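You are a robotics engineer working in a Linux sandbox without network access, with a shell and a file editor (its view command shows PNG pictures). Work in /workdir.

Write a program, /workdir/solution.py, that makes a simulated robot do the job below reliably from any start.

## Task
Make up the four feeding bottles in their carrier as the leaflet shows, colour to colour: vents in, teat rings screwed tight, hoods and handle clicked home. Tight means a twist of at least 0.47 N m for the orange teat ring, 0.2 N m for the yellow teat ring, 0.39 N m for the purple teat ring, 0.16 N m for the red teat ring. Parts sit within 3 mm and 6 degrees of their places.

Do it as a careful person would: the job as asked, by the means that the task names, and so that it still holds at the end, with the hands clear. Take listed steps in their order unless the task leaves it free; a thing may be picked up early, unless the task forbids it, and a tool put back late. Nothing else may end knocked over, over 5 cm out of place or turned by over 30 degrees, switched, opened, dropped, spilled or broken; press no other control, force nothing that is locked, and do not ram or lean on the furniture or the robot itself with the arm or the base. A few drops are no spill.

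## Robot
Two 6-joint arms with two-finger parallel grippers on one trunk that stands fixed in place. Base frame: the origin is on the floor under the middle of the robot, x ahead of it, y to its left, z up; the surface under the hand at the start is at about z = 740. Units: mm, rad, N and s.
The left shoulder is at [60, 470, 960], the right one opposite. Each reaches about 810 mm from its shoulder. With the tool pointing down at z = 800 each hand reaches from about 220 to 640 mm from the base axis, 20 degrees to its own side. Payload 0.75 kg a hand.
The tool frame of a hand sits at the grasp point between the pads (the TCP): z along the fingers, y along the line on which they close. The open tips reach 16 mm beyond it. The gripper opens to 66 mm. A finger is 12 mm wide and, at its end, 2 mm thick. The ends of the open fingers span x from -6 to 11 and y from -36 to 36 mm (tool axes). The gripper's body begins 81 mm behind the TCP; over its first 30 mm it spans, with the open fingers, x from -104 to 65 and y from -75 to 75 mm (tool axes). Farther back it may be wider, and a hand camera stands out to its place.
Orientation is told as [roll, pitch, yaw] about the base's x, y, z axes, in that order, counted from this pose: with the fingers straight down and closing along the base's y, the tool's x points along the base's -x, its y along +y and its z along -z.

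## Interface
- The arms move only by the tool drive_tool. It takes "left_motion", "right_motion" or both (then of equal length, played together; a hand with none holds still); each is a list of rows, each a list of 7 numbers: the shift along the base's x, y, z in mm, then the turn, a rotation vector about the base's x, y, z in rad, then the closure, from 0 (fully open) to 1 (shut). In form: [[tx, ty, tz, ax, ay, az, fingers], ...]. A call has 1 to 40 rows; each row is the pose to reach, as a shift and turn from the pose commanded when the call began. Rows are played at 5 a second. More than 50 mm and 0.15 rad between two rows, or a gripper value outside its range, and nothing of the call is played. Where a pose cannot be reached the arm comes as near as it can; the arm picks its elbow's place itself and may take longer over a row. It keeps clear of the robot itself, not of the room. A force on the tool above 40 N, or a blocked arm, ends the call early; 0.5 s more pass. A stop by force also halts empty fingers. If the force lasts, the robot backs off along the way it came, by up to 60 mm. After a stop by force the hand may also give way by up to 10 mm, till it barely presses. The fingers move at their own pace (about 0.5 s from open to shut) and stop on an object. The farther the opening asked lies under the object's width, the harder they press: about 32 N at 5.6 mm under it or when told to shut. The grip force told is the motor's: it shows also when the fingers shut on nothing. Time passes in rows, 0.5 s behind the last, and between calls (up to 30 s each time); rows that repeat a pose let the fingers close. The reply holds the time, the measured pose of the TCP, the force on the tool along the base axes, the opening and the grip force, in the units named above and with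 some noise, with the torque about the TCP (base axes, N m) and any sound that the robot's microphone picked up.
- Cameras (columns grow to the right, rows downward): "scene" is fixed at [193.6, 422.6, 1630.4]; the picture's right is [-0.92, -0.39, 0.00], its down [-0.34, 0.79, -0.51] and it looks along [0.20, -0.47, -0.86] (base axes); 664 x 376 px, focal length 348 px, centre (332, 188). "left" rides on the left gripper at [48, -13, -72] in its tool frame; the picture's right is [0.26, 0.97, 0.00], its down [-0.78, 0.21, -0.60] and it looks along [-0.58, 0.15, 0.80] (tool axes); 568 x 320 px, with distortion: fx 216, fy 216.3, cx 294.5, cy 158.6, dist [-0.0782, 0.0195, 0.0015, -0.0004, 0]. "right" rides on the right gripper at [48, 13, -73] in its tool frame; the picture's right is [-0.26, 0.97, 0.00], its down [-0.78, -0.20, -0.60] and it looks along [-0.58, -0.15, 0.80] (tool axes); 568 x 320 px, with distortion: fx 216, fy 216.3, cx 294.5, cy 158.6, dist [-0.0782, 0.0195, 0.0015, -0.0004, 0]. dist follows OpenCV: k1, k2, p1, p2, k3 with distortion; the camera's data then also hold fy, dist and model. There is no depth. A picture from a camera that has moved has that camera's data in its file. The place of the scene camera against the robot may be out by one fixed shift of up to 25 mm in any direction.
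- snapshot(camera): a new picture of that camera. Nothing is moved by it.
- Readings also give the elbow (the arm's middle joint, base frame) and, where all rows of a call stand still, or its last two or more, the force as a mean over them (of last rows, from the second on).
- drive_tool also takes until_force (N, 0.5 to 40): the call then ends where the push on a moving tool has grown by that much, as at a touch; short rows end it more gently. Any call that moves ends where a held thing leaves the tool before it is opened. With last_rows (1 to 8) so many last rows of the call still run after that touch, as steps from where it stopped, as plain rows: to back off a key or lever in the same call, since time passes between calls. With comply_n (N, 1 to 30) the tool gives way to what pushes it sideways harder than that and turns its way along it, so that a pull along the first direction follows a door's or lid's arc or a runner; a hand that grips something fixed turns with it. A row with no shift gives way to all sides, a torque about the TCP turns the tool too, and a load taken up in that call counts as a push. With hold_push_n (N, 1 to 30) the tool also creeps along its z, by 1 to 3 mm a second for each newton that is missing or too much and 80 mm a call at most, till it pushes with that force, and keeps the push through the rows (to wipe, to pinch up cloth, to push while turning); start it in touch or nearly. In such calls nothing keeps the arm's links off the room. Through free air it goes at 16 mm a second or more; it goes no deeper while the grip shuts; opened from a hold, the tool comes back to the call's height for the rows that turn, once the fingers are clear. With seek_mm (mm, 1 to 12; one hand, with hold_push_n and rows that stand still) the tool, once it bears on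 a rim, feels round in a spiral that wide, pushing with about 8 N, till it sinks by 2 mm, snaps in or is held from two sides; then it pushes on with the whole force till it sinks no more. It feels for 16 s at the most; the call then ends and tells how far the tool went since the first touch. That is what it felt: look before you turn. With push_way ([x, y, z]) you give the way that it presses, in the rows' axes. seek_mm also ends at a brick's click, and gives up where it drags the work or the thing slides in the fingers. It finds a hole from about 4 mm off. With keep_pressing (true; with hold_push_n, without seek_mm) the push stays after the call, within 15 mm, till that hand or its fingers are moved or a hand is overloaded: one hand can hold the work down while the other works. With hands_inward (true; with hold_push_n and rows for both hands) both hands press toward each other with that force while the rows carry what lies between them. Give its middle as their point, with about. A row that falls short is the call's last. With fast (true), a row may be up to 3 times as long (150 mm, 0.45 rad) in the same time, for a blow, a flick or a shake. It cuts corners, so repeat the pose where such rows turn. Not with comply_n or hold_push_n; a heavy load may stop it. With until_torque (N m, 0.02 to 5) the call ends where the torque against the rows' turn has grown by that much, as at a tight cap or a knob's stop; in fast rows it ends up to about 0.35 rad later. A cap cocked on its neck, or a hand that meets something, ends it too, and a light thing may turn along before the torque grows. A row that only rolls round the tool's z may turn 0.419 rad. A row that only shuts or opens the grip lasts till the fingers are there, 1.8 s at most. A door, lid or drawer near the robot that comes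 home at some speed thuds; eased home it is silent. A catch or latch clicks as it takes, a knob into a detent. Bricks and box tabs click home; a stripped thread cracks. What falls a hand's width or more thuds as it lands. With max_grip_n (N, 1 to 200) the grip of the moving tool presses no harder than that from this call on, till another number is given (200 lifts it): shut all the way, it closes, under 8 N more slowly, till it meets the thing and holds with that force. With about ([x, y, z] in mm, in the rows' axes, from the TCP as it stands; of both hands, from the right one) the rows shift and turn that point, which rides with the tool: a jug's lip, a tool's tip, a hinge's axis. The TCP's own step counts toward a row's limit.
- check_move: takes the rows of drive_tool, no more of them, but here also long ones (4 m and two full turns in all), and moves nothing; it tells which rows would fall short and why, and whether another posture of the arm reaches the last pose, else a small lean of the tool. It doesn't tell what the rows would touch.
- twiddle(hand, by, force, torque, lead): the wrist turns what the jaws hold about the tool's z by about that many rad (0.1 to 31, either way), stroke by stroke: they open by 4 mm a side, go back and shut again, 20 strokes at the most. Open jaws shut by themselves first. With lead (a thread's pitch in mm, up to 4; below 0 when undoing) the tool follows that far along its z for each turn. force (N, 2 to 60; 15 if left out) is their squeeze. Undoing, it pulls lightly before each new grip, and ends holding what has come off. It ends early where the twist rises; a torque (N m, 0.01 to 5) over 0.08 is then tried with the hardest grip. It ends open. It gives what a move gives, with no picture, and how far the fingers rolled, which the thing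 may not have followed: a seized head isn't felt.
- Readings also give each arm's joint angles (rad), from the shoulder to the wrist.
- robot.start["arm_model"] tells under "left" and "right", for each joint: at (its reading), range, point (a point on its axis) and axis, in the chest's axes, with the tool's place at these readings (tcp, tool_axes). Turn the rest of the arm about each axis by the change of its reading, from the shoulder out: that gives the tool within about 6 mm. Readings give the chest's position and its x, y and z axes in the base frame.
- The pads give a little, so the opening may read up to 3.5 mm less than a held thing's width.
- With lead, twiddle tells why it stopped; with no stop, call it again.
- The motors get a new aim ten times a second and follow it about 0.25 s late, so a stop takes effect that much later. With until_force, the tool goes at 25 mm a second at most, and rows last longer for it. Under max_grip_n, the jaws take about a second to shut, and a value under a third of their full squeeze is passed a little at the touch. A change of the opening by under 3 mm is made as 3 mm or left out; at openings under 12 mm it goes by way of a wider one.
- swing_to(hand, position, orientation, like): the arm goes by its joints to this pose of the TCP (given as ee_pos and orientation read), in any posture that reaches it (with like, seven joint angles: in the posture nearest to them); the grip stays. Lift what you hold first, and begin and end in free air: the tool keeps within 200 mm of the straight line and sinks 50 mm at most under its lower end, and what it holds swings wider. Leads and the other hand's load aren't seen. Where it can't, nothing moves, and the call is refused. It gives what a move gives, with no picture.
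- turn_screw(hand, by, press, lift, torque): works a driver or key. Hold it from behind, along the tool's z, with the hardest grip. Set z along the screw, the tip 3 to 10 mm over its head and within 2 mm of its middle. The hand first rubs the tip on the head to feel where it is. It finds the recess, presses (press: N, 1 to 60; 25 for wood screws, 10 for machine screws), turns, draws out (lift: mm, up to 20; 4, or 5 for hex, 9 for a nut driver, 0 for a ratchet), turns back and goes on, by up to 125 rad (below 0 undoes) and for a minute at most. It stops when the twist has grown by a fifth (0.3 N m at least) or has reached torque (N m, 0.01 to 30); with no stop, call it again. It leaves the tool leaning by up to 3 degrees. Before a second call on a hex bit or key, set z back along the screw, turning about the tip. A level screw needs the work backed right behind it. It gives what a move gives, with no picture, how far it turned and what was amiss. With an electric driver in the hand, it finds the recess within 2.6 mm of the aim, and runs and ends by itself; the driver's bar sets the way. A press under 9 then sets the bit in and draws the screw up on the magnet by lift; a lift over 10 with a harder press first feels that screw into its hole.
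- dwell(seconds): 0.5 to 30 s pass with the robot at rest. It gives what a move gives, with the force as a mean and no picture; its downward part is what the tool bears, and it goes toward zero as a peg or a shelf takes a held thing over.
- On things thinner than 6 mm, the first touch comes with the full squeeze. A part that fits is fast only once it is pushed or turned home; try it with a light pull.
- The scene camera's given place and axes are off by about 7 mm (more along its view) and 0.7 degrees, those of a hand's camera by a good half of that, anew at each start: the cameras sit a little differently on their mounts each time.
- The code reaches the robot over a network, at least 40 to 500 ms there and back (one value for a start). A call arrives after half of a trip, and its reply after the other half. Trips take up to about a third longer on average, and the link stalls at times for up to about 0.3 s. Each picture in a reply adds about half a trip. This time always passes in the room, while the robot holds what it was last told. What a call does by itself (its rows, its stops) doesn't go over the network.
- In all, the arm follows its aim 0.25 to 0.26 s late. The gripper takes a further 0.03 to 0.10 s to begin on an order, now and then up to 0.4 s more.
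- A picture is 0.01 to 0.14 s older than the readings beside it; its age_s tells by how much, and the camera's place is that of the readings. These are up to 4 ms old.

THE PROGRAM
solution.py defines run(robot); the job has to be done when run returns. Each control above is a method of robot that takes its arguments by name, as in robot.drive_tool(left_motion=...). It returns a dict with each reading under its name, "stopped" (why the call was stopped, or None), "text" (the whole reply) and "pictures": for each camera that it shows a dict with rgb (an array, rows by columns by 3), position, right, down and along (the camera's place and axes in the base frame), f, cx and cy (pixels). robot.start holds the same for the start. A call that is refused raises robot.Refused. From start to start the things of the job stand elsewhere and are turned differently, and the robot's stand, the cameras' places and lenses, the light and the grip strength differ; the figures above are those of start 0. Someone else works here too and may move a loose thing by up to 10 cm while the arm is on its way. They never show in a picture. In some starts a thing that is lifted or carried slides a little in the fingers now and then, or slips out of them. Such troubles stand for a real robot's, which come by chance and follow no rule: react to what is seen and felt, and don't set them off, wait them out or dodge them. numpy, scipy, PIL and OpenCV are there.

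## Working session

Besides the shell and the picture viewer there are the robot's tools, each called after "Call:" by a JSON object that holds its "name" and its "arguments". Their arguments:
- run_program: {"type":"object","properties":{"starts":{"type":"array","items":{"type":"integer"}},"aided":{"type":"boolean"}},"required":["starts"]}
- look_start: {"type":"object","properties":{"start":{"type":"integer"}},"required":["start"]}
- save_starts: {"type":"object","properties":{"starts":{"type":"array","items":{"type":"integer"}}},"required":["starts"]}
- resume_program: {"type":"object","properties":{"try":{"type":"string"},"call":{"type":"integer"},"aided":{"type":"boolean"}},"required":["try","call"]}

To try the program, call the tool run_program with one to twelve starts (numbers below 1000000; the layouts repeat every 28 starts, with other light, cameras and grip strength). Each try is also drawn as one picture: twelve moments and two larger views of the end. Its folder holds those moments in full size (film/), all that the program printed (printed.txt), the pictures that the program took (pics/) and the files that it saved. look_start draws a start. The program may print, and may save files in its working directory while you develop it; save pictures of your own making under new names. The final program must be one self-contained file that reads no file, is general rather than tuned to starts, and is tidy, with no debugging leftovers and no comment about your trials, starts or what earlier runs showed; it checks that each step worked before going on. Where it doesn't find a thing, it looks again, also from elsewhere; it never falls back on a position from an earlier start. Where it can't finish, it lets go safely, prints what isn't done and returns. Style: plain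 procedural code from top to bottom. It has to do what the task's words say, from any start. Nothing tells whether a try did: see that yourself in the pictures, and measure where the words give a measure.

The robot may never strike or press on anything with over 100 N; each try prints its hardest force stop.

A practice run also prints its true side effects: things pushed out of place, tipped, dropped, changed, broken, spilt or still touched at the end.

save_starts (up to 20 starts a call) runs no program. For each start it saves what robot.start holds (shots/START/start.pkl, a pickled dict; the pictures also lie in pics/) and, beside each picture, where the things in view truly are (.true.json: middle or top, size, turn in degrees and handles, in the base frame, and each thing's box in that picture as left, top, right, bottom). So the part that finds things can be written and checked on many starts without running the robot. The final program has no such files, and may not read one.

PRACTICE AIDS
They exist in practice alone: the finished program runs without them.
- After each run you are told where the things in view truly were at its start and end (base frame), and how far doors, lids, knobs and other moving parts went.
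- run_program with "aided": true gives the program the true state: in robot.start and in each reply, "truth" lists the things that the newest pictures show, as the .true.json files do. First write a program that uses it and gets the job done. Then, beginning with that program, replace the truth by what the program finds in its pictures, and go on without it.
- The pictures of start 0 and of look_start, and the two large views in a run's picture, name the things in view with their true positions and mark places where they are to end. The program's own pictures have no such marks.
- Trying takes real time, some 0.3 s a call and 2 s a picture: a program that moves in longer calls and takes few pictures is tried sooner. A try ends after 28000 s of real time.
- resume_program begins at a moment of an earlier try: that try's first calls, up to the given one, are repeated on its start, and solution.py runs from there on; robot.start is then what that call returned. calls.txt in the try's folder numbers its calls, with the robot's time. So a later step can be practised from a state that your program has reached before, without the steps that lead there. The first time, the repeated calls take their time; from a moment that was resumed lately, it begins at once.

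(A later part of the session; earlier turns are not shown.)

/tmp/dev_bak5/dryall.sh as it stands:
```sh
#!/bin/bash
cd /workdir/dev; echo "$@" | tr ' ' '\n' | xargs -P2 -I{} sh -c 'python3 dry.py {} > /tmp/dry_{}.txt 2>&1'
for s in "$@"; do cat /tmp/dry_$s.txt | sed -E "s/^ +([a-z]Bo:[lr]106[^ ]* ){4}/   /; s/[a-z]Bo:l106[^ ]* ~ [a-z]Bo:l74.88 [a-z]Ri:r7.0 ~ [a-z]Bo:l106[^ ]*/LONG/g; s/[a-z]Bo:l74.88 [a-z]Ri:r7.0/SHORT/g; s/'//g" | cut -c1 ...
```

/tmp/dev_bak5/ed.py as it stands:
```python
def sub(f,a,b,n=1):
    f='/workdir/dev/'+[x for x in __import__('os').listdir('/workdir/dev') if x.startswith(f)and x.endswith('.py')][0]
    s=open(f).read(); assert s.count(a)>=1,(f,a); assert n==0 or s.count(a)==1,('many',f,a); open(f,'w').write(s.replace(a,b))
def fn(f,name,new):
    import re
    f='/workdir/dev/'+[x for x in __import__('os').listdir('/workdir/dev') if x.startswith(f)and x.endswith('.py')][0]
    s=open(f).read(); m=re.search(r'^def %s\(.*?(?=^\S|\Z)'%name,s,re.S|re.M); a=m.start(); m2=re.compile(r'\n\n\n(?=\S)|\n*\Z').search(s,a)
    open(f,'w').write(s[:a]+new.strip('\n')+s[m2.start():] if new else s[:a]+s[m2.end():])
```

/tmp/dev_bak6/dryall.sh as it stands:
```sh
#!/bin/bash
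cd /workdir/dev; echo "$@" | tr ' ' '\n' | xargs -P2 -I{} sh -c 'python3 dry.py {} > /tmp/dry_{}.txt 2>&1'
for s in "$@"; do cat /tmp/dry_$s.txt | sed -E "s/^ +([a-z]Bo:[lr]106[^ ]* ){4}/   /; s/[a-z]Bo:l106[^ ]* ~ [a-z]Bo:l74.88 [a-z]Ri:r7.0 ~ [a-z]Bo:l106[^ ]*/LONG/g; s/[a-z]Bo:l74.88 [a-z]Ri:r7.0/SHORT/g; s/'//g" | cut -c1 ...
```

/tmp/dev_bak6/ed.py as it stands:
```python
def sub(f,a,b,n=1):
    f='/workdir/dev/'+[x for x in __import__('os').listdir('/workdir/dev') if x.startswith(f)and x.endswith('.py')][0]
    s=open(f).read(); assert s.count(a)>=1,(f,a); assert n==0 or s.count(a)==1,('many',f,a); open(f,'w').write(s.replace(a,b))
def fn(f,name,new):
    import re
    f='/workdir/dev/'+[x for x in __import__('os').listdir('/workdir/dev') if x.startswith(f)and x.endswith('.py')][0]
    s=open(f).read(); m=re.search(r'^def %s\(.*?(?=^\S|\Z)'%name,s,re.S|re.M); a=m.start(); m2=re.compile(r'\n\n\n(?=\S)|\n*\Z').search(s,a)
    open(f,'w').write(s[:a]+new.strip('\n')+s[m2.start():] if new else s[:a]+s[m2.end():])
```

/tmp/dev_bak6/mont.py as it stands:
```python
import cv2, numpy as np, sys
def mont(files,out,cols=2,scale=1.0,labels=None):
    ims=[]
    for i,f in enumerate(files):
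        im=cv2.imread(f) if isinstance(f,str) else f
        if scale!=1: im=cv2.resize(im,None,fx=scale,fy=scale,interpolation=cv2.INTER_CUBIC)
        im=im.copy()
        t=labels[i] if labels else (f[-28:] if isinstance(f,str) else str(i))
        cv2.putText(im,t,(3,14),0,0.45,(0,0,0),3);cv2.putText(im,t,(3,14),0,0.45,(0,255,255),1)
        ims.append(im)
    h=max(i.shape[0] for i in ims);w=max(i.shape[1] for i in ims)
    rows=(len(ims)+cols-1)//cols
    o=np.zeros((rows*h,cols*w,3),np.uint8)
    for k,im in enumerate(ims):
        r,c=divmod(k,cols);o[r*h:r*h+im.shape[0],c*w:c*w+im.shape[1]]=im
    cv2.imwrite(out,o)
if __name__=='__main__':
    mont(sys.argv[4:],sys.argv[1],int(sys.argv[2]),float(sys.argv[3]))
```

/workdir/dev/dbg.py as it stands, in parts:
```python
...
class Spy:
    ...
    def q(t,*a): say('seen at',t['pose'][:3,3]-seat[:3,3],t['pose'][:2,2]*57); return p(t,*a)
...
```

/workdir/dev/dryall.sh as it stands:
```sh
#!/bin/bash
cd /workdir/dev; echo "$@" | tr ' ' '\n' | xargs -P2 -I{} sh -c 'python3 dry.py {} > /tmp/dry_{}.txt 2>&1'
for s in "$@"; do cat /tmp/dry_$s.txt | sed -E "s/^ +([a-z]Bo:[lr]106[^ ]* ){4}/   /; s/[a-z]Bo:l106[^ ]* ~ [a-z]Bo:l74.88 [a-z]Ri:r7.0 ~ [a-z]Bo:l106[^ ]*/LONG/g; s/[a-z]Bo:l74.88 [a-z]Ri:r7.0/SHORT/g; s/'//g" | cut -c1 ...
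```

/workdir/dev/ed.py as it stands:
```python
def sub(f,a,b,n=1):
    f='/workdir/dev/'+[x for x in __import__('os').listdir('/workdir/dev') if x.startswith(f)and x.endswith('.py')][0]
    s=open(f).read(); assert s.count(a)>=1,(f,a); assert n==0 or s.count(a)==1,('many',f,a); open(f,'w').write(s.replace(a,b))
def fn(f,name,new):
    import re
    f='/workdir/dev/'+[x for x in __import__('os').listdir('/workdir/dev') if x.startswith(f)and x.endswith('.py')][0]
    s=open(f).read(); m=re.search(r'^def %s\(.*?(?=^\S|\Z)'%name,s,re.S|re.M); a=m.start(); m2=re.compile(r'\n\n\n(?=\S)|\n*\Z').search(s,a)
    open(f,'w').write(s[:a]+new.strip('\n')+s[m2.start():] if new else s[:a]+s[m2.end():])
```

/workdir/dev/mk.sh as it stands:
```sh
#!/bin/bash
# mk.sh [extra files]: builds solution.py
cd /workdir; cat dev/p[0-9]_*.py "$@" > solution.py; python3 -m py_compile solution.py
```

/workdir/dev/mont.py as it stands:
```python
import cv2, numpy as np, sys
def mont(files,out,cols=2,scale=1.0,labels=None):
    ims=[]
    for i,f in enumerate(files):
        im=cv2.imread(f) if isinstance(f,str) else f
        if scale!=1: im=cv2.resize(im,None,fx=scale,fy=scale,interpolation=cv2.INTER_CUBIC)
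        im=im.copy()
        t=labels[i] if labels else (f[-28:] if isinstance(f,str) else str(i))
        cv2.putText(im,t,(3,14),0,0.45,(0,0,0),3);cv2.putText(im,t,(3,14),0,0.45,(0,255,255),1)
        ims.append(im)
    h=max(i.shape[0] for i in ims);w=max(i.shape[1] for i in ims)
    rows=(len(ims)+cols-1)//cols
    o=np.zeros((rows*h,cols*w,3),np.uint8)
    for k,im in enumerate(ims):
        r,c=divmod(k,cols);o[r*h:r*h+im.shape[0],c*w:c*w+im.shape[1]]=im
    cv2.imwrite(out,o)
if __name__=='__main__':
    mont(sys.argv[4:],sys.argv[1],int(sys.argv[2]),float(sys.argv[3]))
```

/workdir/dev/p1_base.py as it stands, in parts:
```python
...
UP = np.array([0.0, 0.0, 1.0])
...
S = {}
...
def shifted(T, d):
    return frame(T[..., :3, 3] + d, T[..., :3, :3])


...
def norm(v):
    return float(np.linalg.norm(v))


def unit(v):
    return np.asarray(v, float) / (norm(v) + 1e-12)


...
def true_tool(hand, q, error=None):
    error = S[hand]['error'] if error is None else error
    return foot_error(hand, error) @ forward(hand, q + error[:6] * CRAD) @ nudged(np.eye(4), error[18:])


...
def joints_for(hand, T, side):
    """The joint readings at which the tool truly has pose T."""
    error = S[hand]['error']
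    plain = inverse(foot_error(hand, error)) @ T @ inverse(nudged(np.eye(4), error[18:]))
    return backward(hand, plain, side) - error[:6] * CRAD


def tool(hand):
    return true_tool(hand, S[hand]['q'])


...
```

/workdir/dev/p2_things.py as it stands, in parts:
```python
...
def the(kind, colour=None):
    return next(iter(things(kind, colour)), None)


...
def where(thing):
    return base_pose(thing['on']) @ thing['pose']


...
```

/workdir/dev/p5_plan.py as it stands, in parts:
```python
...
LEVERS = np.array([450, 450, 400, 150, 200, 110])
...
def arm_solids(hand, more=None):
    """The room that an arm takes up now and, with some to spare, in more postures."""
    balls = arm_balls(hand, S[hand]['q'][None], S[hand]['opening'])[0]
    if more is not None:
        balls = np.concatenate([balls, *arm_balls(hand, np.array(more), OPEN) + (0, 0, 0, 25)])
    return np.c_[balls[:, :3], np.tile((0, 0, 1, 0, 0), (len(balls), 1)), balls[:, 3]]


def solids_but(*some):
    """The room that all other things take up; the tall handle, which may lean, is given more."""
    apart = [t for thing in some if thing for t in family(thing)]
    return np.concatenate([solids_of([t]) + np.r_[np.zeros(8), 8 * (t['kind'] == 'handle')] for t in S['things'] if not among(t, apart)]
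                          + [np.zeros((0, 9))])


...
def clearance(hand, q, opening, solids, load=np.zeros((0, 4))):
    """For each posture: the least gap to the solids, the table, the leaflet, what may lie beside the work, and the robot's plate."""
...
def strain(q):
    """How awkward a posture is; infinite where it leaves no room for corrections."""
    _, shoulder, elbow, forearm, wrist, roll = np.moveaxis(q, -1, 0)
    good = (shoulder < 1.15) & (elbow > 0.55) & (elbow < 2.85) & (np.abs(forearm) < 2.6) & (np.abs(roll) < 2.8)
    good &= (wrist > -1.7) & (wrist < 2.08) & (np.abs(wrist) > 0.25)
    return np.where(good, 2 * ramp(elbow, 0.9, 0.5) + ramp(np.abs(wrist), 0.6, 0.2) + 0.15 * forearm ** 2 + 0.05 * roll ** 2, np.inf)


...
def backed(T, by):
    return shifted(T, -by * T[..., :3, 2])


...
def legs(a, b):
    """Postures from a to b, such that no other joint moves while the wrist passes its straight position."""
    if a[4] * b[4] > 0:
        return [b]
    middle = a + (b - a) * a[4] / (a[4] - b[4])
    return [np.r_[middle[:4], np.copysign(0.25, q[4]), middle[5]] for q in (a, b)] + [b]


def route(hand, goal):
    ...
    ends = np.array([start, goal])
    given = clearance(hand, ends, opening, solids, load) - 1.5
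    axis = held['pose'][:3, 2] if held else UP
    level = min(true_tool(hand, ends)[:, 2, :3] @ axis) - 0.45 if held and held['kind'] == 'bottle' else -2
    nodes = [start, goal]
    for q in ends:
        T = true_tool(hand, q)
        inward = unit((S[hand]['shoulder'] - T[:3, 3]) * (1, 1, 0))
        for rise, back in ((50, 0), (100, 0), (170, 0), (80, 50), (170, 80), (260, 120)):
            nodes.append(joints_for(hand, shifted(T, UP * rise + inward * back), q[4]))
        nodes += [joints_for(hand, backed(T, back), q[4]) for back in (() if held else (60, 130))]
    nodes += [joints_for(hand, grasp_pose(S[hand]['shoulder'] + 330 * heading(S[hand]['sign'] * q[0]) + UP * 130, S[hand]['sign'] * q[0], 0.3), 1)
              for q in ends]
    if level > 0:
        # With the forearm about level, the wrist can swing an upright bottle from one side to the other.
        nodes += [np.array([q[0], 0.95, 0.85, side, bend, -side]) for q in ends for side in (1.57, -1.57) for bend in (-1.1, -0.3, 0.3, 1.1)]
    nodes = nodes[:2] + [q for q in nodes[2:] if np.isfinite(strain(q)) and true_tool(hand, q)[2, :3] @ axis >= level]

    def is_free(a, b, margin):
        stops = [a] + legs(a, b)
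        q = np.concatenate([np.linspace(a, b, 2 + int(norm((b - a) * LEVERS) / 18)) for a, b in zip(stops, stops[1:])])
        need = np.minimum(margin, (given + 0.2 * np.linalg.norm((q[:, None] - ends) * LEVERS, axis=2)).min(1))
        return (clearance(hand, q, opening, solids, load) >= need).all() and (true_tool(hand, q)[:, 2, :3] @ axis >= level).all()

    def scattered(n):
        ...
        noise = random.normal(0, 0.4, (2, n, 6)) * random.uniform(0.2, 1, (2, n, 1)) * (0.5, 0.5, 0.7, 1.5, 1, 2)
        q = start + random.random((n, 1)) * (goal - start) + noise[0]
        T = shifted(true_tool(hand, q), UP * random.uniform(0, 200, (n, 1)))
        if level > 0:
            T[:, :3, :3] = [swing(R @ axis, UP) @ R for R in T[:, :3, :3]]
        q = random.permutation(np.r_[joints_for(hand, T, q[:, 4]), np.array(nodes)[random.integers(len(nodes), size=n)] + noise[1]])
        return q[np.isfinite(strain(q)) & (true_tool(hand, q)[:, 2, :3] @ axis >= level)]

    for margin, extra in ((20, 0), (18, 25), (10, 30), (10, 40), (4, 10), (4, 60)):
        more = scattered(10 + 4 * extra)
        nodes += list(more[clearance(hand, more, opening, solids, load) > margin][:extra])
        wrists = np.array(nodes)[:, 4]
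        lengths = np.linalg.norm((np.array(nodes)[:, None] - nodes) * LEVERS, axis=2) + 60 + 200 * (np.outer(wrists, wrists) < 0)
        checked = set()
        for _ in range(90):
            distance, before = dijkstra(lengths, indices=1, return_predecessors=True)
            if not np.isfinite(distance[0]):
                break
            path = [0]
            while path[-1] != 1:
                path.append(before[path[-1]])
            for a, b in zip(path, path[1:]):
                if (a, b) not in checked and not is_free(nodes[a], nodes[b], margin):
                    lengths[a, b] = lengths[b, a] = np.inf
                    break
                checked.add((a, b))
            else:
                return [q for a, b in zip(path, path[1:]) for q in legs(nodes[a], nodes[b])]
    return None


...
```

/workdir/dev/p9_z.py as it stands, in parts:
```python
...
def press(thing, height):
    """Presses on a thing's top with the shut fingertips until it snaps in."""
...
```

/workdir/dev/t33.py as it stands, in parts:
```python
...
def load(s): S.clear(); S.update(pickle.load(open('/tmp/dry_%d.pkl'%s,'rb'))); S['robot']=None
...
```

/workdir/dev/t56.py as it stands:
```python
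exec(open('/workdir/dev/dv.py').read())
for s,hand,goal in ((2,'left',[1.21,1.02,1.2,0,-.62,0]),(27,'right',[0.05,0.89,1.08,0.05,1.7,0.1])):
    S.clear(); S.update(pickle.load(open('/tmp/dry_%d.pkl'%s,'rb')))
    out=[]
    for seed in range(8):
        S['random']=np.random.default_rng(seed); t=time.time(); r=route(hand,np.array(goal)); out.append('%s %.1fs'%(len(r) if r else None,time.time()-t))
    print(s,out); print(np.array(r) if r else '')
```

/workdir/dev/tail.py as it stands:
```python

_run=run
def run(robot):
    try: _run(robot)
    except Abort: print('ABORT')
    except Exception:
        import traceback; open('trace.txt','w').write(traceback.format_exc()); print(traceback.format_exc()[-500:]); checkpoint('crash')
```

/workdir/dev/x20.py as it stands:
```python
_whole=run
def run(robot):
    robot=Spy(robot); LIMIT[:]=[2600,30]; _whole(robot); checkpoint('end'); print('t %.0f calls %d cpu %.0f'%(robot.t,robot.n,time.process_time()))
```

```bash
cd /workdir/dev; cat > /tmp/e6.py <<'E'
from ed import *
sub('p5',"nodes += [np.array([q[0], 0.95, 0.85, side, bend, -side]) for q in ends for side in (1.57, -1.57) for bend in (-1.1, -0.3, 0.3, 1.1)]",
"nodes += [np.array([q[0], lean, 1.85 - lean, side, bend, -side])\n                  for q, lean, side, bend in product(ends, (0.75, 0.3), (1.57, -1.57), (-1.3, -0.3, 0.3, 1.3))]")
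sub('p5',"        nodes += [joints_for(hand, backed(T, back), q[4]) for back in (() if held else (60, 130))]\n","")
sub('p5',"((50, 0), (100, 0), (170, 0), (80, 50),","((50, 0), (100, 0), (170, 0), (15, 80), (80, 50),")
E
PYTHONPATH=/workdir/dev python3 /tmp/e6.py; python3 t56.py
```

```text
2 ['5 0.7s', '5 0.6s', '5 0.7s', '5 0.6s', '5 0.6s', '5 0.6s', '5 0.7s', '5 0.6s']
[[ 0.47  0.81  1.59 -0.97  2.01  2.55]
 [ 1.21  0.3   1.55 -1.57  0.3   1.57]
 [ 1.21  0.53  1.44 -1.06  0.25  1.06]
 [ 1.21  0.53  1.44 -1.06 -0.25  1.06]
 [ 1.21  1.02  1.2   0.   -0.62  0.  ]]
27 ['None 2.5s', 'None 2.4s', 'None 2.4s', 'None 2.5s', 'None 2.6s', 'None 2.8s', 'None 2.3s', 'None 2.6s']
```

```bash
cd /workdir/dev; cat > t58.py <<'E'
exec(open('/workdir/dev/dv.py').read())
S.clear(); S.update(pickle.load(open('/tmp/dry_27.pkl','rb'))); hand='right'; goal=np.array([0.05,0.89,1.08,0.05,1.7,0.1]); S['random']=np.random.default_rng(0)
solids=np.concatenate([solids_but(),arm_solids('left')]); start=S[hand]['q']; print(start,S[hand]['opening'],S[hand]['closure'],tool('left')[:3,3],where(the('handle'))[:3,3])
def line(a,b): print(clearance(hand,np.linspace(a,b,14),60,solids).round(0))
T=true_tool(hand,goal); inward = unit((S[hand]['shoulder'] - T[:3, 3]) * (1, 1, 0))
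n1=joints_for(hand,shifted(T,15*UP+80*inward),1); n2=joints_for(hand,shifted(T,170*UP+80*inward),1); n3=joints_for(hand,shifted(T,260*UP+120*inward),1)
print(n1,n2,n3,strain(np.array([n1,n2,n3])))
line(goal,n1); line(n1,n2); line(n1,n3);line(n2,start); line(n3,start); line(n1,start)
E
python3 t58.py
```

```text
[ 0.78  0.66  1.19 -0.35  0.65 -2.61] 60.0 0.09090909090909094 [ 419.2   119.46 1102.92] [ 568.68 -327.89  744.  ]
[0.05 0.61 1.57 0.05 1.49 0.09] [0.05 0.4  1.36 0.05 1.91 0.11] [0.04 0.23 1.31 0.05 2.12 0.12] [ 0.  0. inf]
[ 9.  9. 11. 13. 15. 16. 17. 18. 21. 24. 28. 30. 30. 30.]
[30. 30. 30. 30. 30. 30. 30. 30. 30. 30. 30. 30. 30. 30.]
[30. 30. 30. 30. 30. 30. 30. 30. 30. 30. 30. 30. 30. 30.]
[ 30.  30.  30.  30.   9. -10. -15.   4.  30.  30.  30.  30.  19.  24.]
[30. 30. 30. 30. 30. 30. 21. 12. 30. 30. 30. 30. 25. 24.]
[ 30.  16. -13. -29. -16. -26. -27.   1.   2.  24.  30.  30.  13.  24.]
```

```bash
cd /workdir/dev; cat > /tmp/e7.py <<'E'
from ed import *
sub('p5','''    def is_free(a, b, margin):
        stops = [a] + legs(a, b)
        q = np.concatenate([np.linspace(a, b, 2 + int(norm((b - a) * LEVERS) / 18)) for a, b in zip(stops, stops[1:])])
        need = np.minimum(margin, (given + 0.2 * np.linalg.norm((q[:, None] - ends) * LEVERS, axis=2)).min(1))
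        return (clearance(hand, q, opening, solids, load) >= need).all() and (true_tool(hand, q)[:, 2, :3] @ axis >= level).all()
''','''    def least_gap(a, b):
        """The least gap on the way from a to b, but for those that are given near the ends."""
        stops = [a] + legs(a, b)
        q = np.concatenate([np.linspace(a, b, 2 + int(norm((b - a) * LEVERS) / 18)) for a, b in zip(stops, stops[1:])])
        if (true_tool(hand, q)[:, 2, :3] @ axis < level).any():
            return -np.inf
        gap = clearance(hand, q, opening, solids, load)
        return gap[gap < (given + 0.2 * np.linalg.norm((q[:, None] - ends) * LEVERS, axis=2)).min(1)].min(initial=np.inf)
''')
sub('p5',"    for margin, extra in ((20, 0), (18, 25), (10, 30), (10, 40), (4, 10), (4, 60)):","    known = {}\n    for margin, extra in ((20, 0), (18, 20), (10, 10), (10, 30), (4, 0), (4, 50)):")
sub('p5','''        checked = set()
        for _ in range(90):
''','''        for (a, b), gap in known.items():
            if gap < margin:
                lengths[a, b] = lengths[b, a] = np.inf
        for _ in range(150):
''')
sub('p5','''                if (a, b) not in checked and not is_free(nodes[a], nodes[b], margin):
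                    lengths[a, b] = lengths[b, a] = np.inf
                    break
                checked.add((a, b))
''','''                if (a, b) not in known:
                    known[a, b] = least_gap(nodes[a], nodes[b])
                if known[a, b] < margin:
                    lengths[a, b] = lengths[b, a] = np.inf
                    break
''')
E
PYTHONPATH=/workdir/dev python3 /tmp/e7.py; python3 t56.py; time ./dryall.sh 2 27 1 5 6 7 8 11
```

```text
2 ['5 0.3s', '5 0.3s', '5 0.3s', '5 0.3s', '5 0.3s', '5 0.3s', '5 0.3s', '5 0.3s']
[[ 0.47  0.81  1.59 -0.97  2.01  2.55]
 [ 1.21  0.3   1.55 -1.57  0.3   1.57]
 [ 1.21  0.53  1.44 -1.06  0.25  1.06]
 [ 1.21  0.53  1.44 -1.06 -0.25  1.06]
 [ 1.21  1.02  1.2   0.   -0.62  0.  ]]
27 ['3 0.4s', '3 1.3s', '3 1.4s', '3 0.7s', '4 0.6s', '3 1.2s', '3 1.0s', '4 0.8s']
[[ 0.49  0.63  0.97 -0.21  0.79 -2.63]
 [-0.1   0.82  0.91  0.39  1.37 -0.18]
 [ 0.12  0.96  1.02 -0.54  1.21 -0.12]
 [ 0.05  0.89  1.08  0.05  1.7   0.1 ]]
== 2 OK {pick: 25, call: 397, t: 1084, look: 196, swing: 16} cpu 64
   Ve:l73/0 Ve:l73/80 Ve:l73/70 Ve:l73/80 LONG SHORT LONG SHORT oHo:r14/50<6> pHo:l14/30f yHo:r14/30f rHo:r14/20f Ha:r187/40
== 27 OK {pick: 24, call: 372, t: 976, look: 191, swing: 6} cpu 46
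   Ve:l73/50 Ve:l73/40f Ve:l73/90 Ve:l73/80f yBo:r106/40 ~ SHORT ~ yBo:r106/40 oBo:l74/88<6> oRi:r7/0 rBo:l74/88<6> rRi:r7/0 SHORT oHo:r14/0 ~ oHo:l14/40 pHo:r14/50 yHo:r14/40f rHo:r14/30f Ha:r187/60f
== 1 OK {pick: 24, call: 372, t: 969, look: 191, swing: 8} cpu 55
   Ve:r73/40 Ve:l73/40 Ve:l73/80 Ve:l73/70f<6> yBo:r106/20 ~ SHORT ~ yBo:r106/20 rBo:r106/10 ~ SHORT HO SHORT SHORT oHo:r14/40 yHo:r14/30f pHo:r14/30f rHo:r14/10 Ha:r187/40
== 5 OK {pick: 26, call: 393, t: 1020, look: 195, swing: 12} cpu 59
   Ve:l73/40f Ve:l73/30 Ve:l73/30f Ve:l73/80f LONG SHORT LONG SHORT oHo:r14/0 ~ oHo:l14/30 pHo:r14/50 yHo:r14/50 rHo:r14/30f Ha:r187/80
== 6 OK {pick: 24, call: 372, t: 979, look: 191, swing: 10} cpu 46
   Ve:l73/40 Ve:l73/50f<5> Ve:l73/50f<6> Ve:l73/60<6> LONG rBo:l106/30 ~ SHORT HO SHORT SHORT oHo:r14/40f yHo:r14/30 pHo:r14/30f rHo:r14/10 Ha:r187/50f
== 7 OK {pick: 25, call: 382, t: 987, look: 193, swing: 10} cpu 62
   Ve:l73/40 Ve:l73/20 Ve:l73/20 Ve:l73/70 LONG rBo:r106/20 ~ SHORT ~ rBo:r106/20 SHORT SHORT oHo:r14/50 pHo:r14/40f yHo:r14/40f rHo:r14/20f Ha:r187/50
== 8 OK {pick: 25, call: 388, t: 1045, look: 196, swing: 14} cpu 64
   Ve:l73/30 Ve:l73/100 Ve:l73/80 Ve:l73/80 LONG SHORT LONG SHORT oHo:r14/40 pHo:r14/40f yHo:r14/30f rHo:r14/10 Ha:r187/40
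== 11 OK {pick: 23, call: 353, t: 911, look: 180, swing: 8} cpu 49
   Ve:l73/60f Ve:l73/40f Ve:l73/30 Ve:l73/80 pBo:r106/20 ~ SHORT HO oBo:l106/30 ~ SHORT HO SHORT SHORT rHo:r14/30f yHo:r14/20f pHo:r14/10 oHo:r14/0 Ha:r187/20
real	3m56.601s
user	7m14.447s
sys	0m11.538s
```

```bash
cd /workdir; rm -rf /tmp/dev_bak7; mkdir /tmp/dev_bak7; cp dev/p*.py /tmp/dev_bak7; dev/mk.sh dev/dbg.py dev/x20.py dev/tail.py; python3 -m pyflakes solution.py 2>&1 | head; df -h /workdir | tail -1
```

```text
python3.13: No module named pyflakes
/dev/vda        252G  7.0G   75G   9% /
```

Call:
{"name": "run_program", "arguments": {"starts": [17,12,2,27,11,1,10,0], "aided": true}}

```text
start 17: the program ran to its end; ended at 1228 s after 942 calls; force stops 0; side effects: none; picture: runs/029_start17/film.png
truly, at the start (base frame, mm): bottle carrier middle [545.0, 37.0, 758.0], turned 94.0 degrees; orange banded bottle middle [530.0, 252.0, 800.0], turned -90.0 degrees; vent tube middle [368.0, 453.0, 751.0], turned 160.0 degrees; yellow banded bottle middle [530.0, 384.0, 800.0], turned -90.0 degrees; vent tube middle [452.0, 357.0, 755.0], turned 68.0 degrees; purple banded bottle middle [530.0, 186.0, 800.0], turned -90.0 degrees; vent tube middle [425.0, 252.0, 781.0], turned 90.0 degrees; red banded bottle middle [530.0, 318.0, 800.0], turned -90.0 degrees; vent tube middle [425.0, 186.0, 781.0], turned 90.0 degrees; orange teat ring middle [440.0, -193.0, 772.0], turned 86.0 degrees; orange hood middle [514.0, -331.0, 768.0], turned 86.0 degrees; yellow teat ring middle [430.0, -324.0, 772.0], turned 86.0 degrees; yellow hood middle [519.0, -265.0, 768.0], turned 86.0 degrees; purple teat ring middle [445.0, -127.0, 772.0], turned 86.0 degrees; purple hood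 middle [524.0, -199.0, 768.0], turned 86.0 degrees; red teat ring middle [435.0, -258.0, 772.0], turned 86.0 degrees
truly, at the end (base frame, mm): bottle carrier middle [546.0, 36.0, 758.0], turned 96.0 degrees; orange banded bottle middle [507.0, -13.0, 802.0], turned -137.0 degrees; vent tube middle [497.0, 74.0, 825.0], turned 32.0 degrees; yellow banded bottle middle [497.0, 74.0, 802.0], turned -121.0 degrees; vent tube middle [597.0, -6.0, 825.0], turned 52.0 degrees; purple banded bottle middle [597.0, -5.0, 802.0], turned -60.0 degrees; vent tube middle [507.0, -13.0, 825.0], turned 168.0 degrees; red banded bottle middle [588.0, 84.0, 802.0], turned -91.0 degrees; vent tube middle [588.0, 85.0, 825.0], turned 65.0 degrees; orange teat ring middle [507.0, -13.0, 874.0], turned 93.0 degrees; orange hood middle [507.0, -13.0, 884.0], turned 172.0 degrees; yellow teat ring middle [497.0, 74.0, 874.0], turned 85.0 degrees; yellow hood middle [497.0, 74.0, 883.0], turned 173.0 degrees; purple teat ring middle [597.0, -5.0, 874.0], turned 125.0 degrees; purple hood middle [597.0, -5.0, 884.0], turned -160.0 degrees; red teat ring middle [588.0, 84.0, 874.0], turned 41.0 degrees
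t 1228 calls 942 cpu 119

start 12: the program ran to its end; ended at 1278 s after 838 calls; force stops 0; side effects: none; picture: runs/029_start12/film.png
truly, at the start (base frame, mm): bottle carrier middle [492.0, -45.0, 758.0], turned 1.0 degrees; orange banded bottle middle [495.0, 221.0, 800.0], turned -77.0 degrees; vent tube middle [371.0, 341.0, 755.0], turned 87.0 degrees; yellow banded bottle middle [464.0, 349.0, 800.0], turned -77.0 degrees; vent tube middle [322.0, 301.0, 757.0], turned -90.0 degrees; purple banded bottle middle [510.0, 156.0, 800.0], turned -77.0 degrees; vent tube middle [393.0, 196.0, 781.0], turned 103.0 degrees; red banded bottle middle [480.0, 285.0, 800.0], turned -77.0 degrees; vent tube middle [408.0, 132.0, 781.0], turned 103.0 degrees; orange teat ring middle [390.0, -276.0, 772.0], turned 95.0 degrees; orange hood middle [485.0, -401.0, 768.0], turned 95.0 degrees; yellow teat ring middle [401.0, -408.0, 772.0], turned 95.0 degrees; yellow hood middle [479.0, -335.0, 768.0], turned 95.0 degrees; purple teat ring middle [384.0, -211.0, 772.0], turned 95.0 degrees; purple hood middle [474.0, -269.0, 768.0], turned 95.0 degrees; red teat ring middle [396.0, -342.0, 772.0], turned 95.0 degrees
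truly, at the end (base frame, mm): bottle carrier middle [491.0, -46.0, 758.0], turned -1.0 degrees; orange banded bottle middle [448.0, 0.0, 802.0], turned -105.0 degrees; vent tube middle [447.0, 2.0, 825.0], turned 12.0 degrees; yellow banded bottle middle [537.0, -1.0, 802.0], turned -33.0 degrees; vent tube middle [538.0, -1.0, 825.0], turned 16.0 degrees; purple banded bottle middle [447.0, -90.0, 802.0], turned -54.0 degrees; vent tube middle [538.0, -91.0, 825.0], turned 153.0 degrees; red banded bottle middle [537.0, -91.0, 802.0], turned -23.0 degrees; vent tube middle [447.0, -89.0, 825.0], turned 132.0 degrees; orange teat ring middle [448.0, 0.0, 874.0], turned 98.0 degrees; orange hood middle [448.0, 0.0, 884.0], turned 27.0 degrees; yellow teat ring middle [537.0, -1.0, 874.0], turned 126.0 degrees; yellow hood middle [537.0, -1.0, 883.0], turned 76.0 degrees; purple teat ring middle [447.0, -90.0, 874.0], turned 46.0 degrees; purple hood middle [447.0, -90.0, 883.0], turned 129.0 degrees; red teat ring middle [537.0, -91.0, 874.0], turned 75.0 degrees
t 1278 calls 838 cpu 112

start 2: the program ran to its end; ended at 1218 s after 871 calls; force stops 0; side effects: none; picture: runs/029_start2/film.png
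truly, at the start (base frame, mm): bottle carrier middle [344.0, 133.0, 758.0], turned -98.0 degrees; orange banded bottle middle [419.0, 355.0, 800.0], turned -91.0 degrees; vent tube middle [294.0, 482.0, 755.0], turned 158.0 degrees; yellow banded bottle middle [420.0, 487.0, 800.0], turned -91.0 degrees; vent tube middle [353.0, 503.0, 759.0], turned 17.0 degrees; purple banded bottle middle [418.0, 289.0, 800.0], turned -91.0 degrees; vent tube middle [336.0, 360.0, 755.0], turned -31.0 degrees; red banded bottle middle [419.0, 421.0, 800.0], turned -91.0 degrees; vent tube middle [313.0, 291.0, 781.0], turned 89.0 degrees; orange teat ring middle [299.0, -101.0, 772.0], turned 86.0 degrees; orange hood middle [373.0, -239.0, 768.0], turned 86.0 degrees; yellow teat ring middle [289.0, -233.0, 772.0], turned 86.0 degrees; yellow hood middle [378.0, -173.0, 768.0], turned 86.0 degrees; purple teat ring middle [304.0, -35.0, 772.0], turned 86.0 degrees; purple hood middle [383.0, -108.0, 768.0], turned 86.0 degrees; red teat ring middle [294.0, -167.0, 772.0], turned 86.0 degrees
truly, at the end (base frame, mm): bottle carrier middle [343.0, 133.0, 758.0], turned -98.0 degrees; orange banded bottle middle [395.0, 172.0, 802.0], turned -118.0 degrees; vent tube middle [304.0, 184.0, 825.0], turned -19.0 degrees; yellow banded bottle middle [381.0, 82.0, 802.0], turned -142.0 degrees; vent tube middle [395.0, 173.0, 825.0], turned 16.0 degrees; purple banded bottle middle [304.0, 184.0, 802.0], turned -125.0 degrees; vent tube middle [292.0, 94.0, 825.0], turned 90.0 degrees; red banded bottle middle [292.0, 94.0, 802.0], turned -141.0 degrees; vent tube middle [381.0, 83.0, 825.0], turned 79.0 degrees; orange teat ring middle [395.0, 172.0, 874.0], turned 41.0 degrees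; orange hood middle [395.0, 172.0, 884.0], turned 111.0 degrees; yellow teat ring middle [381.0, 82.0, 874.0], turned -158.0 degrees; yellow hood middle [381.0, 82.0, 883.0], turned 172.0 degrees; purple teat ring middle [304.0, 184.0, 874.0], turned 49.0 degrees; purple hood middle [304.0, 184.0, 883.0], turned 71.0 degrees; red teat ring middle [292.0, 94.0, 874.0], turned 170.0 degrees
t 1218 calls 871 cpu 122

start 27: the program ran to its end; ended at 1443 s after 912 calls; force stops 0; side effects: none; picture: runs/029_start27/film.png
truly, at the start (base frame, mm): bottle carrier middle [545.0, 19.0, 758.0], turned -94.0 degrees; orange banded bottle middle [502.0, 240.0, 800.0], turned -92.0 degrees; vent tube middle [356.0, 366.0, 757.0], turned -83.0 degrees; yellow banded bottle middle [506.0, 372.0, 800.0], turned -92.0 degrees; vent tube middle [438.0, 326.0, 755.0], turned 19.0 degrees; purple banded bottle middle [499.0, 174.0, 800.0], turned -92.0 degrees; vent tube middle [353.0, 293.0, 757.0], turned -107.0 degrees; red banded bottle middle [504.0, 306.0, 800.0], turned -92.0 degrees; vent tube middle [395.0, 178.0, 781.0], turned 88.0 degrees; orange teat ring middle [453.0, -220.0, 772.0], turned 72.0 degrees; orange hood middle [491.0, -371.0, 768.0], turned 72.0 degrees; yellow teat ring middle [411.0, -345.0, 772.0], turned 72.0 degrees; yellow hood middle [512.0, -309.0, 768.0], turned 72.0 degrees; purple teat ring middle [474.0, -157.0, 772.0], turned 72.0 degrees; purple hood middle [533.0, -246.0, 768.0], turned 72.0 degrees; red teat ring middle [432.0, -282.0, 772.0], turned 72.0 degrees
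truly, at the end (base frame, mm): bottle carrier middle [547.0, 17.0, 758.0], turned -93.0 degrees; orange banded bottle middle [596.0, 58.0, 802.0], turned 60.0 degrees; vent tube middle [499.0, -24.0, 825.0], turned 73.0 degrees; yellow banded bottle middle [591.0, -30.0, 802.0], turned -33.0 degrees; purple banded bottle middle [506.0, 66.0, 802.0], turned -93.0 degrees; vent tube middle [506.0, 66.0, 825.0], turned -14.0 degrees; red banded bottle middle [499.0, -24.0, 802.0], turned -92.0 degrees; vent tube middle [597.0, 57.0, 825.0], turned -77.0 degrees; orange teat ring middle [596.0, 58.0, 874.0], turned 156.0 degrees; orange hood middle [596.0, 58.0, 884.0], turned 129.0 degrees; yellow teat ring middle [591.0, -30.0, 874.0], turned -55.0 degrees; yellow hood middle [591.0, -30.0, 883.0], turned 167.0 degrees; purple teat ring middle [506.0, 66.0, 874.0], turned 110.0 degrees; purple hood middle [506.0, 66.0, 884.0], turned 70.0 degrees; red teat ring middle [499.0, -24.0, 874.0], turned 136.0 degrees; red hood middle [499.0, -24.0, 883.0], turned 87.0 degrees
t 1442 calls 912 cpu 119

start 11: the program ran to its end; ended at 1203 s after 794 calls; force stops 0; side effects: none; picture: runs/029_start11/film.png
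truly, at the start (base frame, mm): bottle carrier middle [445.0, -52.0, 758.0], turned 91.0 degrees; orange banded bottle middle [491.0, 199.0, 800.0], turned -95.0 degrees; vent tube middle [311.0, 197.0, 753.0], turned 88.0 degrees; yellow banded bottle middle [502.0, 331.0, 800.0], turned -95.0 degrees; vent tube middle [392.0, 273.0, 781.0], turned 85.0 degrees; purple banded bottle middle [486.0, 134.0, 800.0], turned -95.0 degrees; vent tube middle [387.0, 208.0, 781.0], turned 85.0 degrees; red banded bottle middle [497.0, 265.0, 800.0], turned -95.0 degrees; vent tube middle [382.0, 142.0, 781.0], turned 85.0 degrees; orange teat ring middle [357.0, -299.0, 772.0], turned 94.0 degrees; orange hood middle [450.0, -425.0, 768.0], turned 94.0 degrees; yellow teat ring middle [367.0, -431.0, 772.0], turned 94.0 degrees; yellow hood middle [446.0, -359.0, 768.0], turned 94.0 degrees; purple teat ring middle [352.0, -234.0, 772.0], turned 94.0 degrees; purple hood middle [441.0, -293.0, 768.0], turned 94.0 degrees; red teat ring middle [362.0, -365.0, 772.0], turned 94.0 degrees
truly, at the end (base frame, mm): bottle carrier middle [445.0, -52.0, 758.0], turned 91.0 degrees; orange banded bottle middle [402.0, -99.0, 802.0], turned -85.0 degrees; vent tube middle [398.0, -8.0, 825.0], turned 43.0 degrees; yellow banded bottle middle [398.0, -9.0, 802.0], turned -137.0 degrees; vent tube middle [489.0, -97.0, 825.0], turned -35.0 degrees; purple banded bottle middle [490.0, -97.0, 802.0], turned -13.0 degrees; vent tube middle [491.0, -5.0, 825.0], turned 128.0 degrees; red banded bottle middle [490.0, -6.0, 802.0], turned -104.0 degrees; vent tube middle [401.0, -99.0, 825.0], turned 169.0 degrees; orange teat ring middle [402.0, -99.0, 874.0], turned 84.0 degrees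; orange hood middle [402.0, -99.0, 884.0], turned 140.0 degrees; yellow teat ring middle [398.0, -9.0, 874.0], turned 82.0 degrees; yellow hood middle [398.0, -9.0, 883.0], turned 108.0 degrees; purple teat ring middle [490.0, -97.0, 874.0], turned -154.0 degrees; purple hood middle [490.0, -97.0, 883.0], turned 180.0 degrees; red teat ring middle [490.0, -6.0, 874.0], turned 42.0 degrees
t 1203 calls 794 cpu 104

start 1: the program ran to its end; ended at 1322 s after 827 calls; force stops 0; side effects: none; picture: runs/029_start1/film.png
truly, at the start (base frame, mm): bottle carrier middle [499.0, -36.0, 758.0], turned -90.0 degrees; orange banded bottle middle [480.0, 202.0, 800.0], turned -90.0 degrees; vent tube middle [300.0, 253.0, 753.0], turned 91.0 degrees; yellow banded bottle middle [465.0, 311.0, 800.0], turned 6.0 degrees; vent tube middle [427.0, 358.0, 756.0], turned -1.0 degrees; purple banded bottle middle [480.0, 136.0, 800.0], turned -90.0 degrees; vent tube middle [307.0, 185.0, 754.0], turned 68.0 degrees; red banded bottle middle [409.0, 204.0, 800.0], turned 9.0 degrees; vent tube middle [375.0, 136.0, 781.0], turned 90.0 degrees; orange teat ring middle [349.0, -317.0, 772.0], turned 108.0 degrees; orange hood middle [469.0, -417.0, 768.0], turned 108.0 degrees; yellow teat ring middle [389.0, -442.0, 772.0], turned 108.0 degrees; yellow hood middle [449.0, -354.0, 768.0], turned 108.0 degrees; purple teat ring middle [329.0, -254.0, 772.0], turned 108.0 degrees; purple hood middle [429.0, -291.0, 768.0], turned 108.0 degrees; red teat ring middle [369.0, -379.0, 772.0], turned 108.0 degrees
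truly, at the end (base frame, mm): bottle carrier middle [498.0, -36.0, 758.0], turned -91.0 degrees; orange banded bottle middle [545.0, 10.0, 802.0], turned -72.0 degrees; vent tube middle [545.0, -81.0, 825.0], turned 20.0 degrees; yellow banded bottle middle [545.0, -81.0, 802.0], turned 12.0 degrees; vent tube middle [545.0, 10.0, 825.0], turned -108.0 degrees; purple banded bottle middle [455.0, 11.0, 802.0], turned -98.0 degrees; vent tube middle [454.0, 11.0, 825.0], turned -2.0 degrees; red banded bottle middle [452.0, -81.0, 802.0], turned 147.0 degrees; vent tube middle [451.0, -80.0, 825.0], turned 123.0 degrees; orange teat ring middle [545.0, 10.0, 874.0], turned -100.0 degrees; orange hood middle [545.0, 10.0, 884.0], turned 26.0 degrees; yellow teat ring middle [545.0, -81.0, 874.0], turned 28.0 degrees; yellow hood middle [545.0, -81.0, 883.0], turned 47.0 degrees; purple teat ring middle [455.0, 11.0, 874.0], turned 91.0 degrees; purple hood middle [455.0, 11.0, 883.0], turned -142.0 degrees; red teat ring middle [452.0, -81.0, 874.0], turned 91.0 degrees
t 1322 calls 827 cpu 112

start 10: the program ran to its end; ended at 1607 s after 1036 calls; force stops 0; side effects: none; picture: runs/029_start10/film.png
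truly, at the start (base frame, mm): bottle carrier middle [443.0, 131.0, 758.0], turned -177.0 degrees; orange banded bottle middle [496.0, 361.0, 800.0], turned -88.0 degrees; vent tube middle [349.0, 482.0, 756.0], turned -106.0 degrees; yellow banded bottle middle [504.0, 502.0, 800.0], turned -3.0 degrees; vent tube middle [396.0, 389.0, 755.0], turned -59.0 degrees; purple banded bottle middle [499.0, 295.0, 800.0], turned -88.0 degrees; vent tube middle [423.0, 495.0, 755.0], turned -30.0 degrees; red banded bottle middle [493.0, 426.0, 800.0], turned -88.0 degrees; vent tube middle [394.0, 290.0, 781.0], turned 92.0 degrees; orange teat ring middle [407.0, -111.0, 772.0], turned 73.0 degrees; orange hood middle [448.0, -262.0, 768.0], turned 73.0 degrees; yellow teat ring middle [368.0, -237.0, 772.0], turned 73.0 degrees; yellow hood middle [468.0, -199.0, 768.0], turned 73.0 degrees; purple teat ring middle [426.0, -48.0, 772.0], turned 73.0 degrees; purple hood middle [487.0, -136.0, 768.0], turned 73.0 degrees; red teat ring middle [387.0, -174.0, 772.0], turned 73.0 degrees
truly, at the end (base frame, mm): bottle carrier middle [447.0, 132.0, 758.0], turned -178.0 degrees; orange banded bottle middle [495.0, 90.0, 802.0], turned -117.0 degrees; vent tube middle [406.0, 84.0, 825.0], turned 71.0 degrees; yellow banded bottle middle [406.0, 84.0, 802.0], turned -53.0 degrees; vent tube middle [491.0, 178.0, 825.0], turned 46.0 degrees; purple banded bottle middle [492.0, 178.0, 802.0], turned -101.0 degrees; vent tube middle [401.0, 177.0, 825.0], turned 34.0 degrees; red banded bottle middle [401.0, 176.0, 802.0], turned -130.0 degrees; vent tube middle [495.0, 90.0, 825.0], turned 80.0 degrees; orange teat ring middle [495.0, 90.0, 874.0], turned 96.0 degrees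; orange hood middle [495.0, 90.0, 883.0], turned 105.0 degrees; yellow teat ring middle [406.0, 84.0, 874.0], turned 50.0 degrees; yellow hood middle [406.0, 84.0, 883.0], turned 170.0 degrees; purple teat ring middle [492.0, 178.0, 874.0], turned 26.0 degrees; purple hood middle [492.0, 178.0, 883.0], turned 123.0 degrees; red teat ring middle [401.0, 176.0, 874.0], turned 55.0 degrees
t 1607 calls 1036 cpu 157

start 0: the program ran to its end; ended at 1714 s after 1062 calls; force stops 0; side effects: none; picture: runs/029_start0/film.png
truly, at the start (base frame, mm): bottle carrier middle [510.0, -38.0, 758.0], turned 93.0 degrees; orange banded bottle middle [488.0, 204.0, 800.0], turned -82.0 degrees; vent tube middle [339.0, 330.0, 759.0], turned 15.0 degrees; yellow banded bottle middle [470.0, 335.0, 800.0], turned -82.0 degrees; vent tube middle [420.0, 248.0, 755.0], turned -165.0 degrees; purple banded bottle middle [497.0, 139.0, 800.0], turned -82.0 degrees; vent tube middle [354.0, 238.0, 755.0], turned 27.0 degrees; red banded bottle middle [479.0, 270.0, 800.0], turned -82.0 degrees; vent tube middle [393.0, 125.0, 781.0], turned 98.0 degrees; orange teat ring middle [366.0, -306.0, 772.0], turned 105.0 degrees; orange hood middle [481.0, -411.0, 768.0], turned 105.0 degrees; yellow teat ring middle [400.0, -433.0, 772.0], turned 105.0 degrees; yellow hood middle [464.0, -348.0, 768.0], turned 105.0 degrees; purple teat ring middle [348.0, -242.0, 772.0], turned 105.0 degrees; purple hood middle [447.0, -284.0, 768.0], turned 105.0 degrees; red teat ring middle [383.0, -370.0, 772.0], turned 105.0 degrees
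truly, at the end (base frame, mm): bottle carrier middle [508.0, -40.0, 758.0], turned 93.0 degrees; orange banded bottle middle [460.0, -78.0, 805.0], turned -85.0 degrees; vent tube middle [460.0, 2.0, 825.0], turned 30.0 degrees; yellow banded bottle middle [459.0, 2.0, 802.0], turned -100.0 degrees; vent tube middle [457.0, -73.0, 827.0], turned -157.0 degrees; purple banded bottle middle [556.0, -83.0, 802.0], turned -169.0 degrees; vent tube middle [556.0, -83.0, 825.0], turned 36.0 degrees; red banded bottle middle [549.0, 6.0, 802.0], turned -170.0 degrees; vent tube middle [550.0, 7.0, 825.0], turned 16.0 degrees; orange teat ring middle [451.0, -63.0, 875.0], turned 147.0 degrees; orange hood middle [449.0, -60.0, 884.0], turned -159.0 degrees; yellow teat ring middle [459.0, 2.0, 874.0], turned 155.0 degrees; yellow hood middle [459.0, 2.0, 883.0], turned 78.0 degrees; purple teat ring middle [556.0, -83.0, 874.0], turned 74.0 degrees; purple hood middle [556.0, -83.0, 883.0], turned -179.0 degrees; red teat ring middle [549.0, 6.0, 874.0], turned 107.0 degrees
Not done: the handle is not clicked home
t 1714 calls 1062 cpu 160
```

```bash
cd /workdir; ls runs/029_start0 | grep -v '^ck_'; cat > dev/ev.sh <<'E'
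#!/bin/bash
# ev.sh run : events of each start
for d in /workdir/runs/$1_start*; do echo "== $(basename $d) $(grep -c ' pick [lr]' $d/log.txt) picks; taken $(grep -o 'taken [0-9.-]* [a-z]' $d/log.txt | sed 's/taken //; s/ //' | tr '\n' ' ') $(grep -o 'hardest press[^:]*: [0-9]*' $d/log.txt | tail -1 | sed 's/.*: /arm /')"
grep -E 'FAILED|ASTRAY| lose |renew_grip|left the tool|passed its|leant|blocked|thud|crack|REFUSED|out of reach| press ' $d/log.txt | grep -v 'viewpoint FAILED' | grep -v 'hardest press of base, trunk or arm so far: [0-9.]* N$' | sed -E 's/ +/ /g; s/^\[([0-9]+) [0-9]+\]/\1/; s/FAILED/!/; s/hardest press[^N]*N//; s/; the commanded.*//; s/drive stopped in row//; s/\[[^]]*\]//g; s/ arr| fn//g' | cut -c1-70 | tr '\n' ';' | cut -c1-${W:-700}; echo; done
E
chmod +x dev/ev.sh; dev/ev.sh 029
```

```text
calls.txt
film
film.png
log.txt
looks
pics
printed.txt
solution.py
== 029_start0 31 picks; taken 0.50p 0.55o 0.35r 0.32y  
304 pick !;736 press red hood 48;903 confirm !;916 pick !;925 pick !;943 pick !;955 pick !;979 route ! right ;979 travel ! right ;1007 place !;1024 pick !;1036 click_handle !;1044 click_handle !;1052 click_handle !;1060 click_handle !;

== 029_start1 25 picks; taken 0.30y 0.42y 0.39r 0.59o 0.54p  
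500 pick !;

== 029_start10 30 picks; taken 0.64o 0.58p 0.30y 0.25r  
1008 place !;

== 029_start11 24 picks; taken 0.53p 0.62o 0.28r 0.31y  
495 ASTRAY red bottle  ;495 ASTRAY red bottle  ;495 ASTRAY red bottle  ;495 ASTRAY red bottle  ;497 ASTRAY red bottle  ;

== 029_start12 24 picks; taken 0.27r 0.55p 0.30y 0.56o  
378 !! REFUSED swing_to it found no way there; nothing moved;477 renew_grip purple bottle purple ring ;

== 029_start17 28 picks; taken 0.55p 0.63o 0.27r 0.32y  
494 place !;494 place !;822 confirm !;

== 029_start2 27 picks; taken 0.32y 0.61o 0.26r 0.58p  
507 !! drive the left forearm leant on something, up to 5 N;508 pick !;

== 029_start27 27 picks; taken 0.30y 0.65o 0.26r 0.52p  
```

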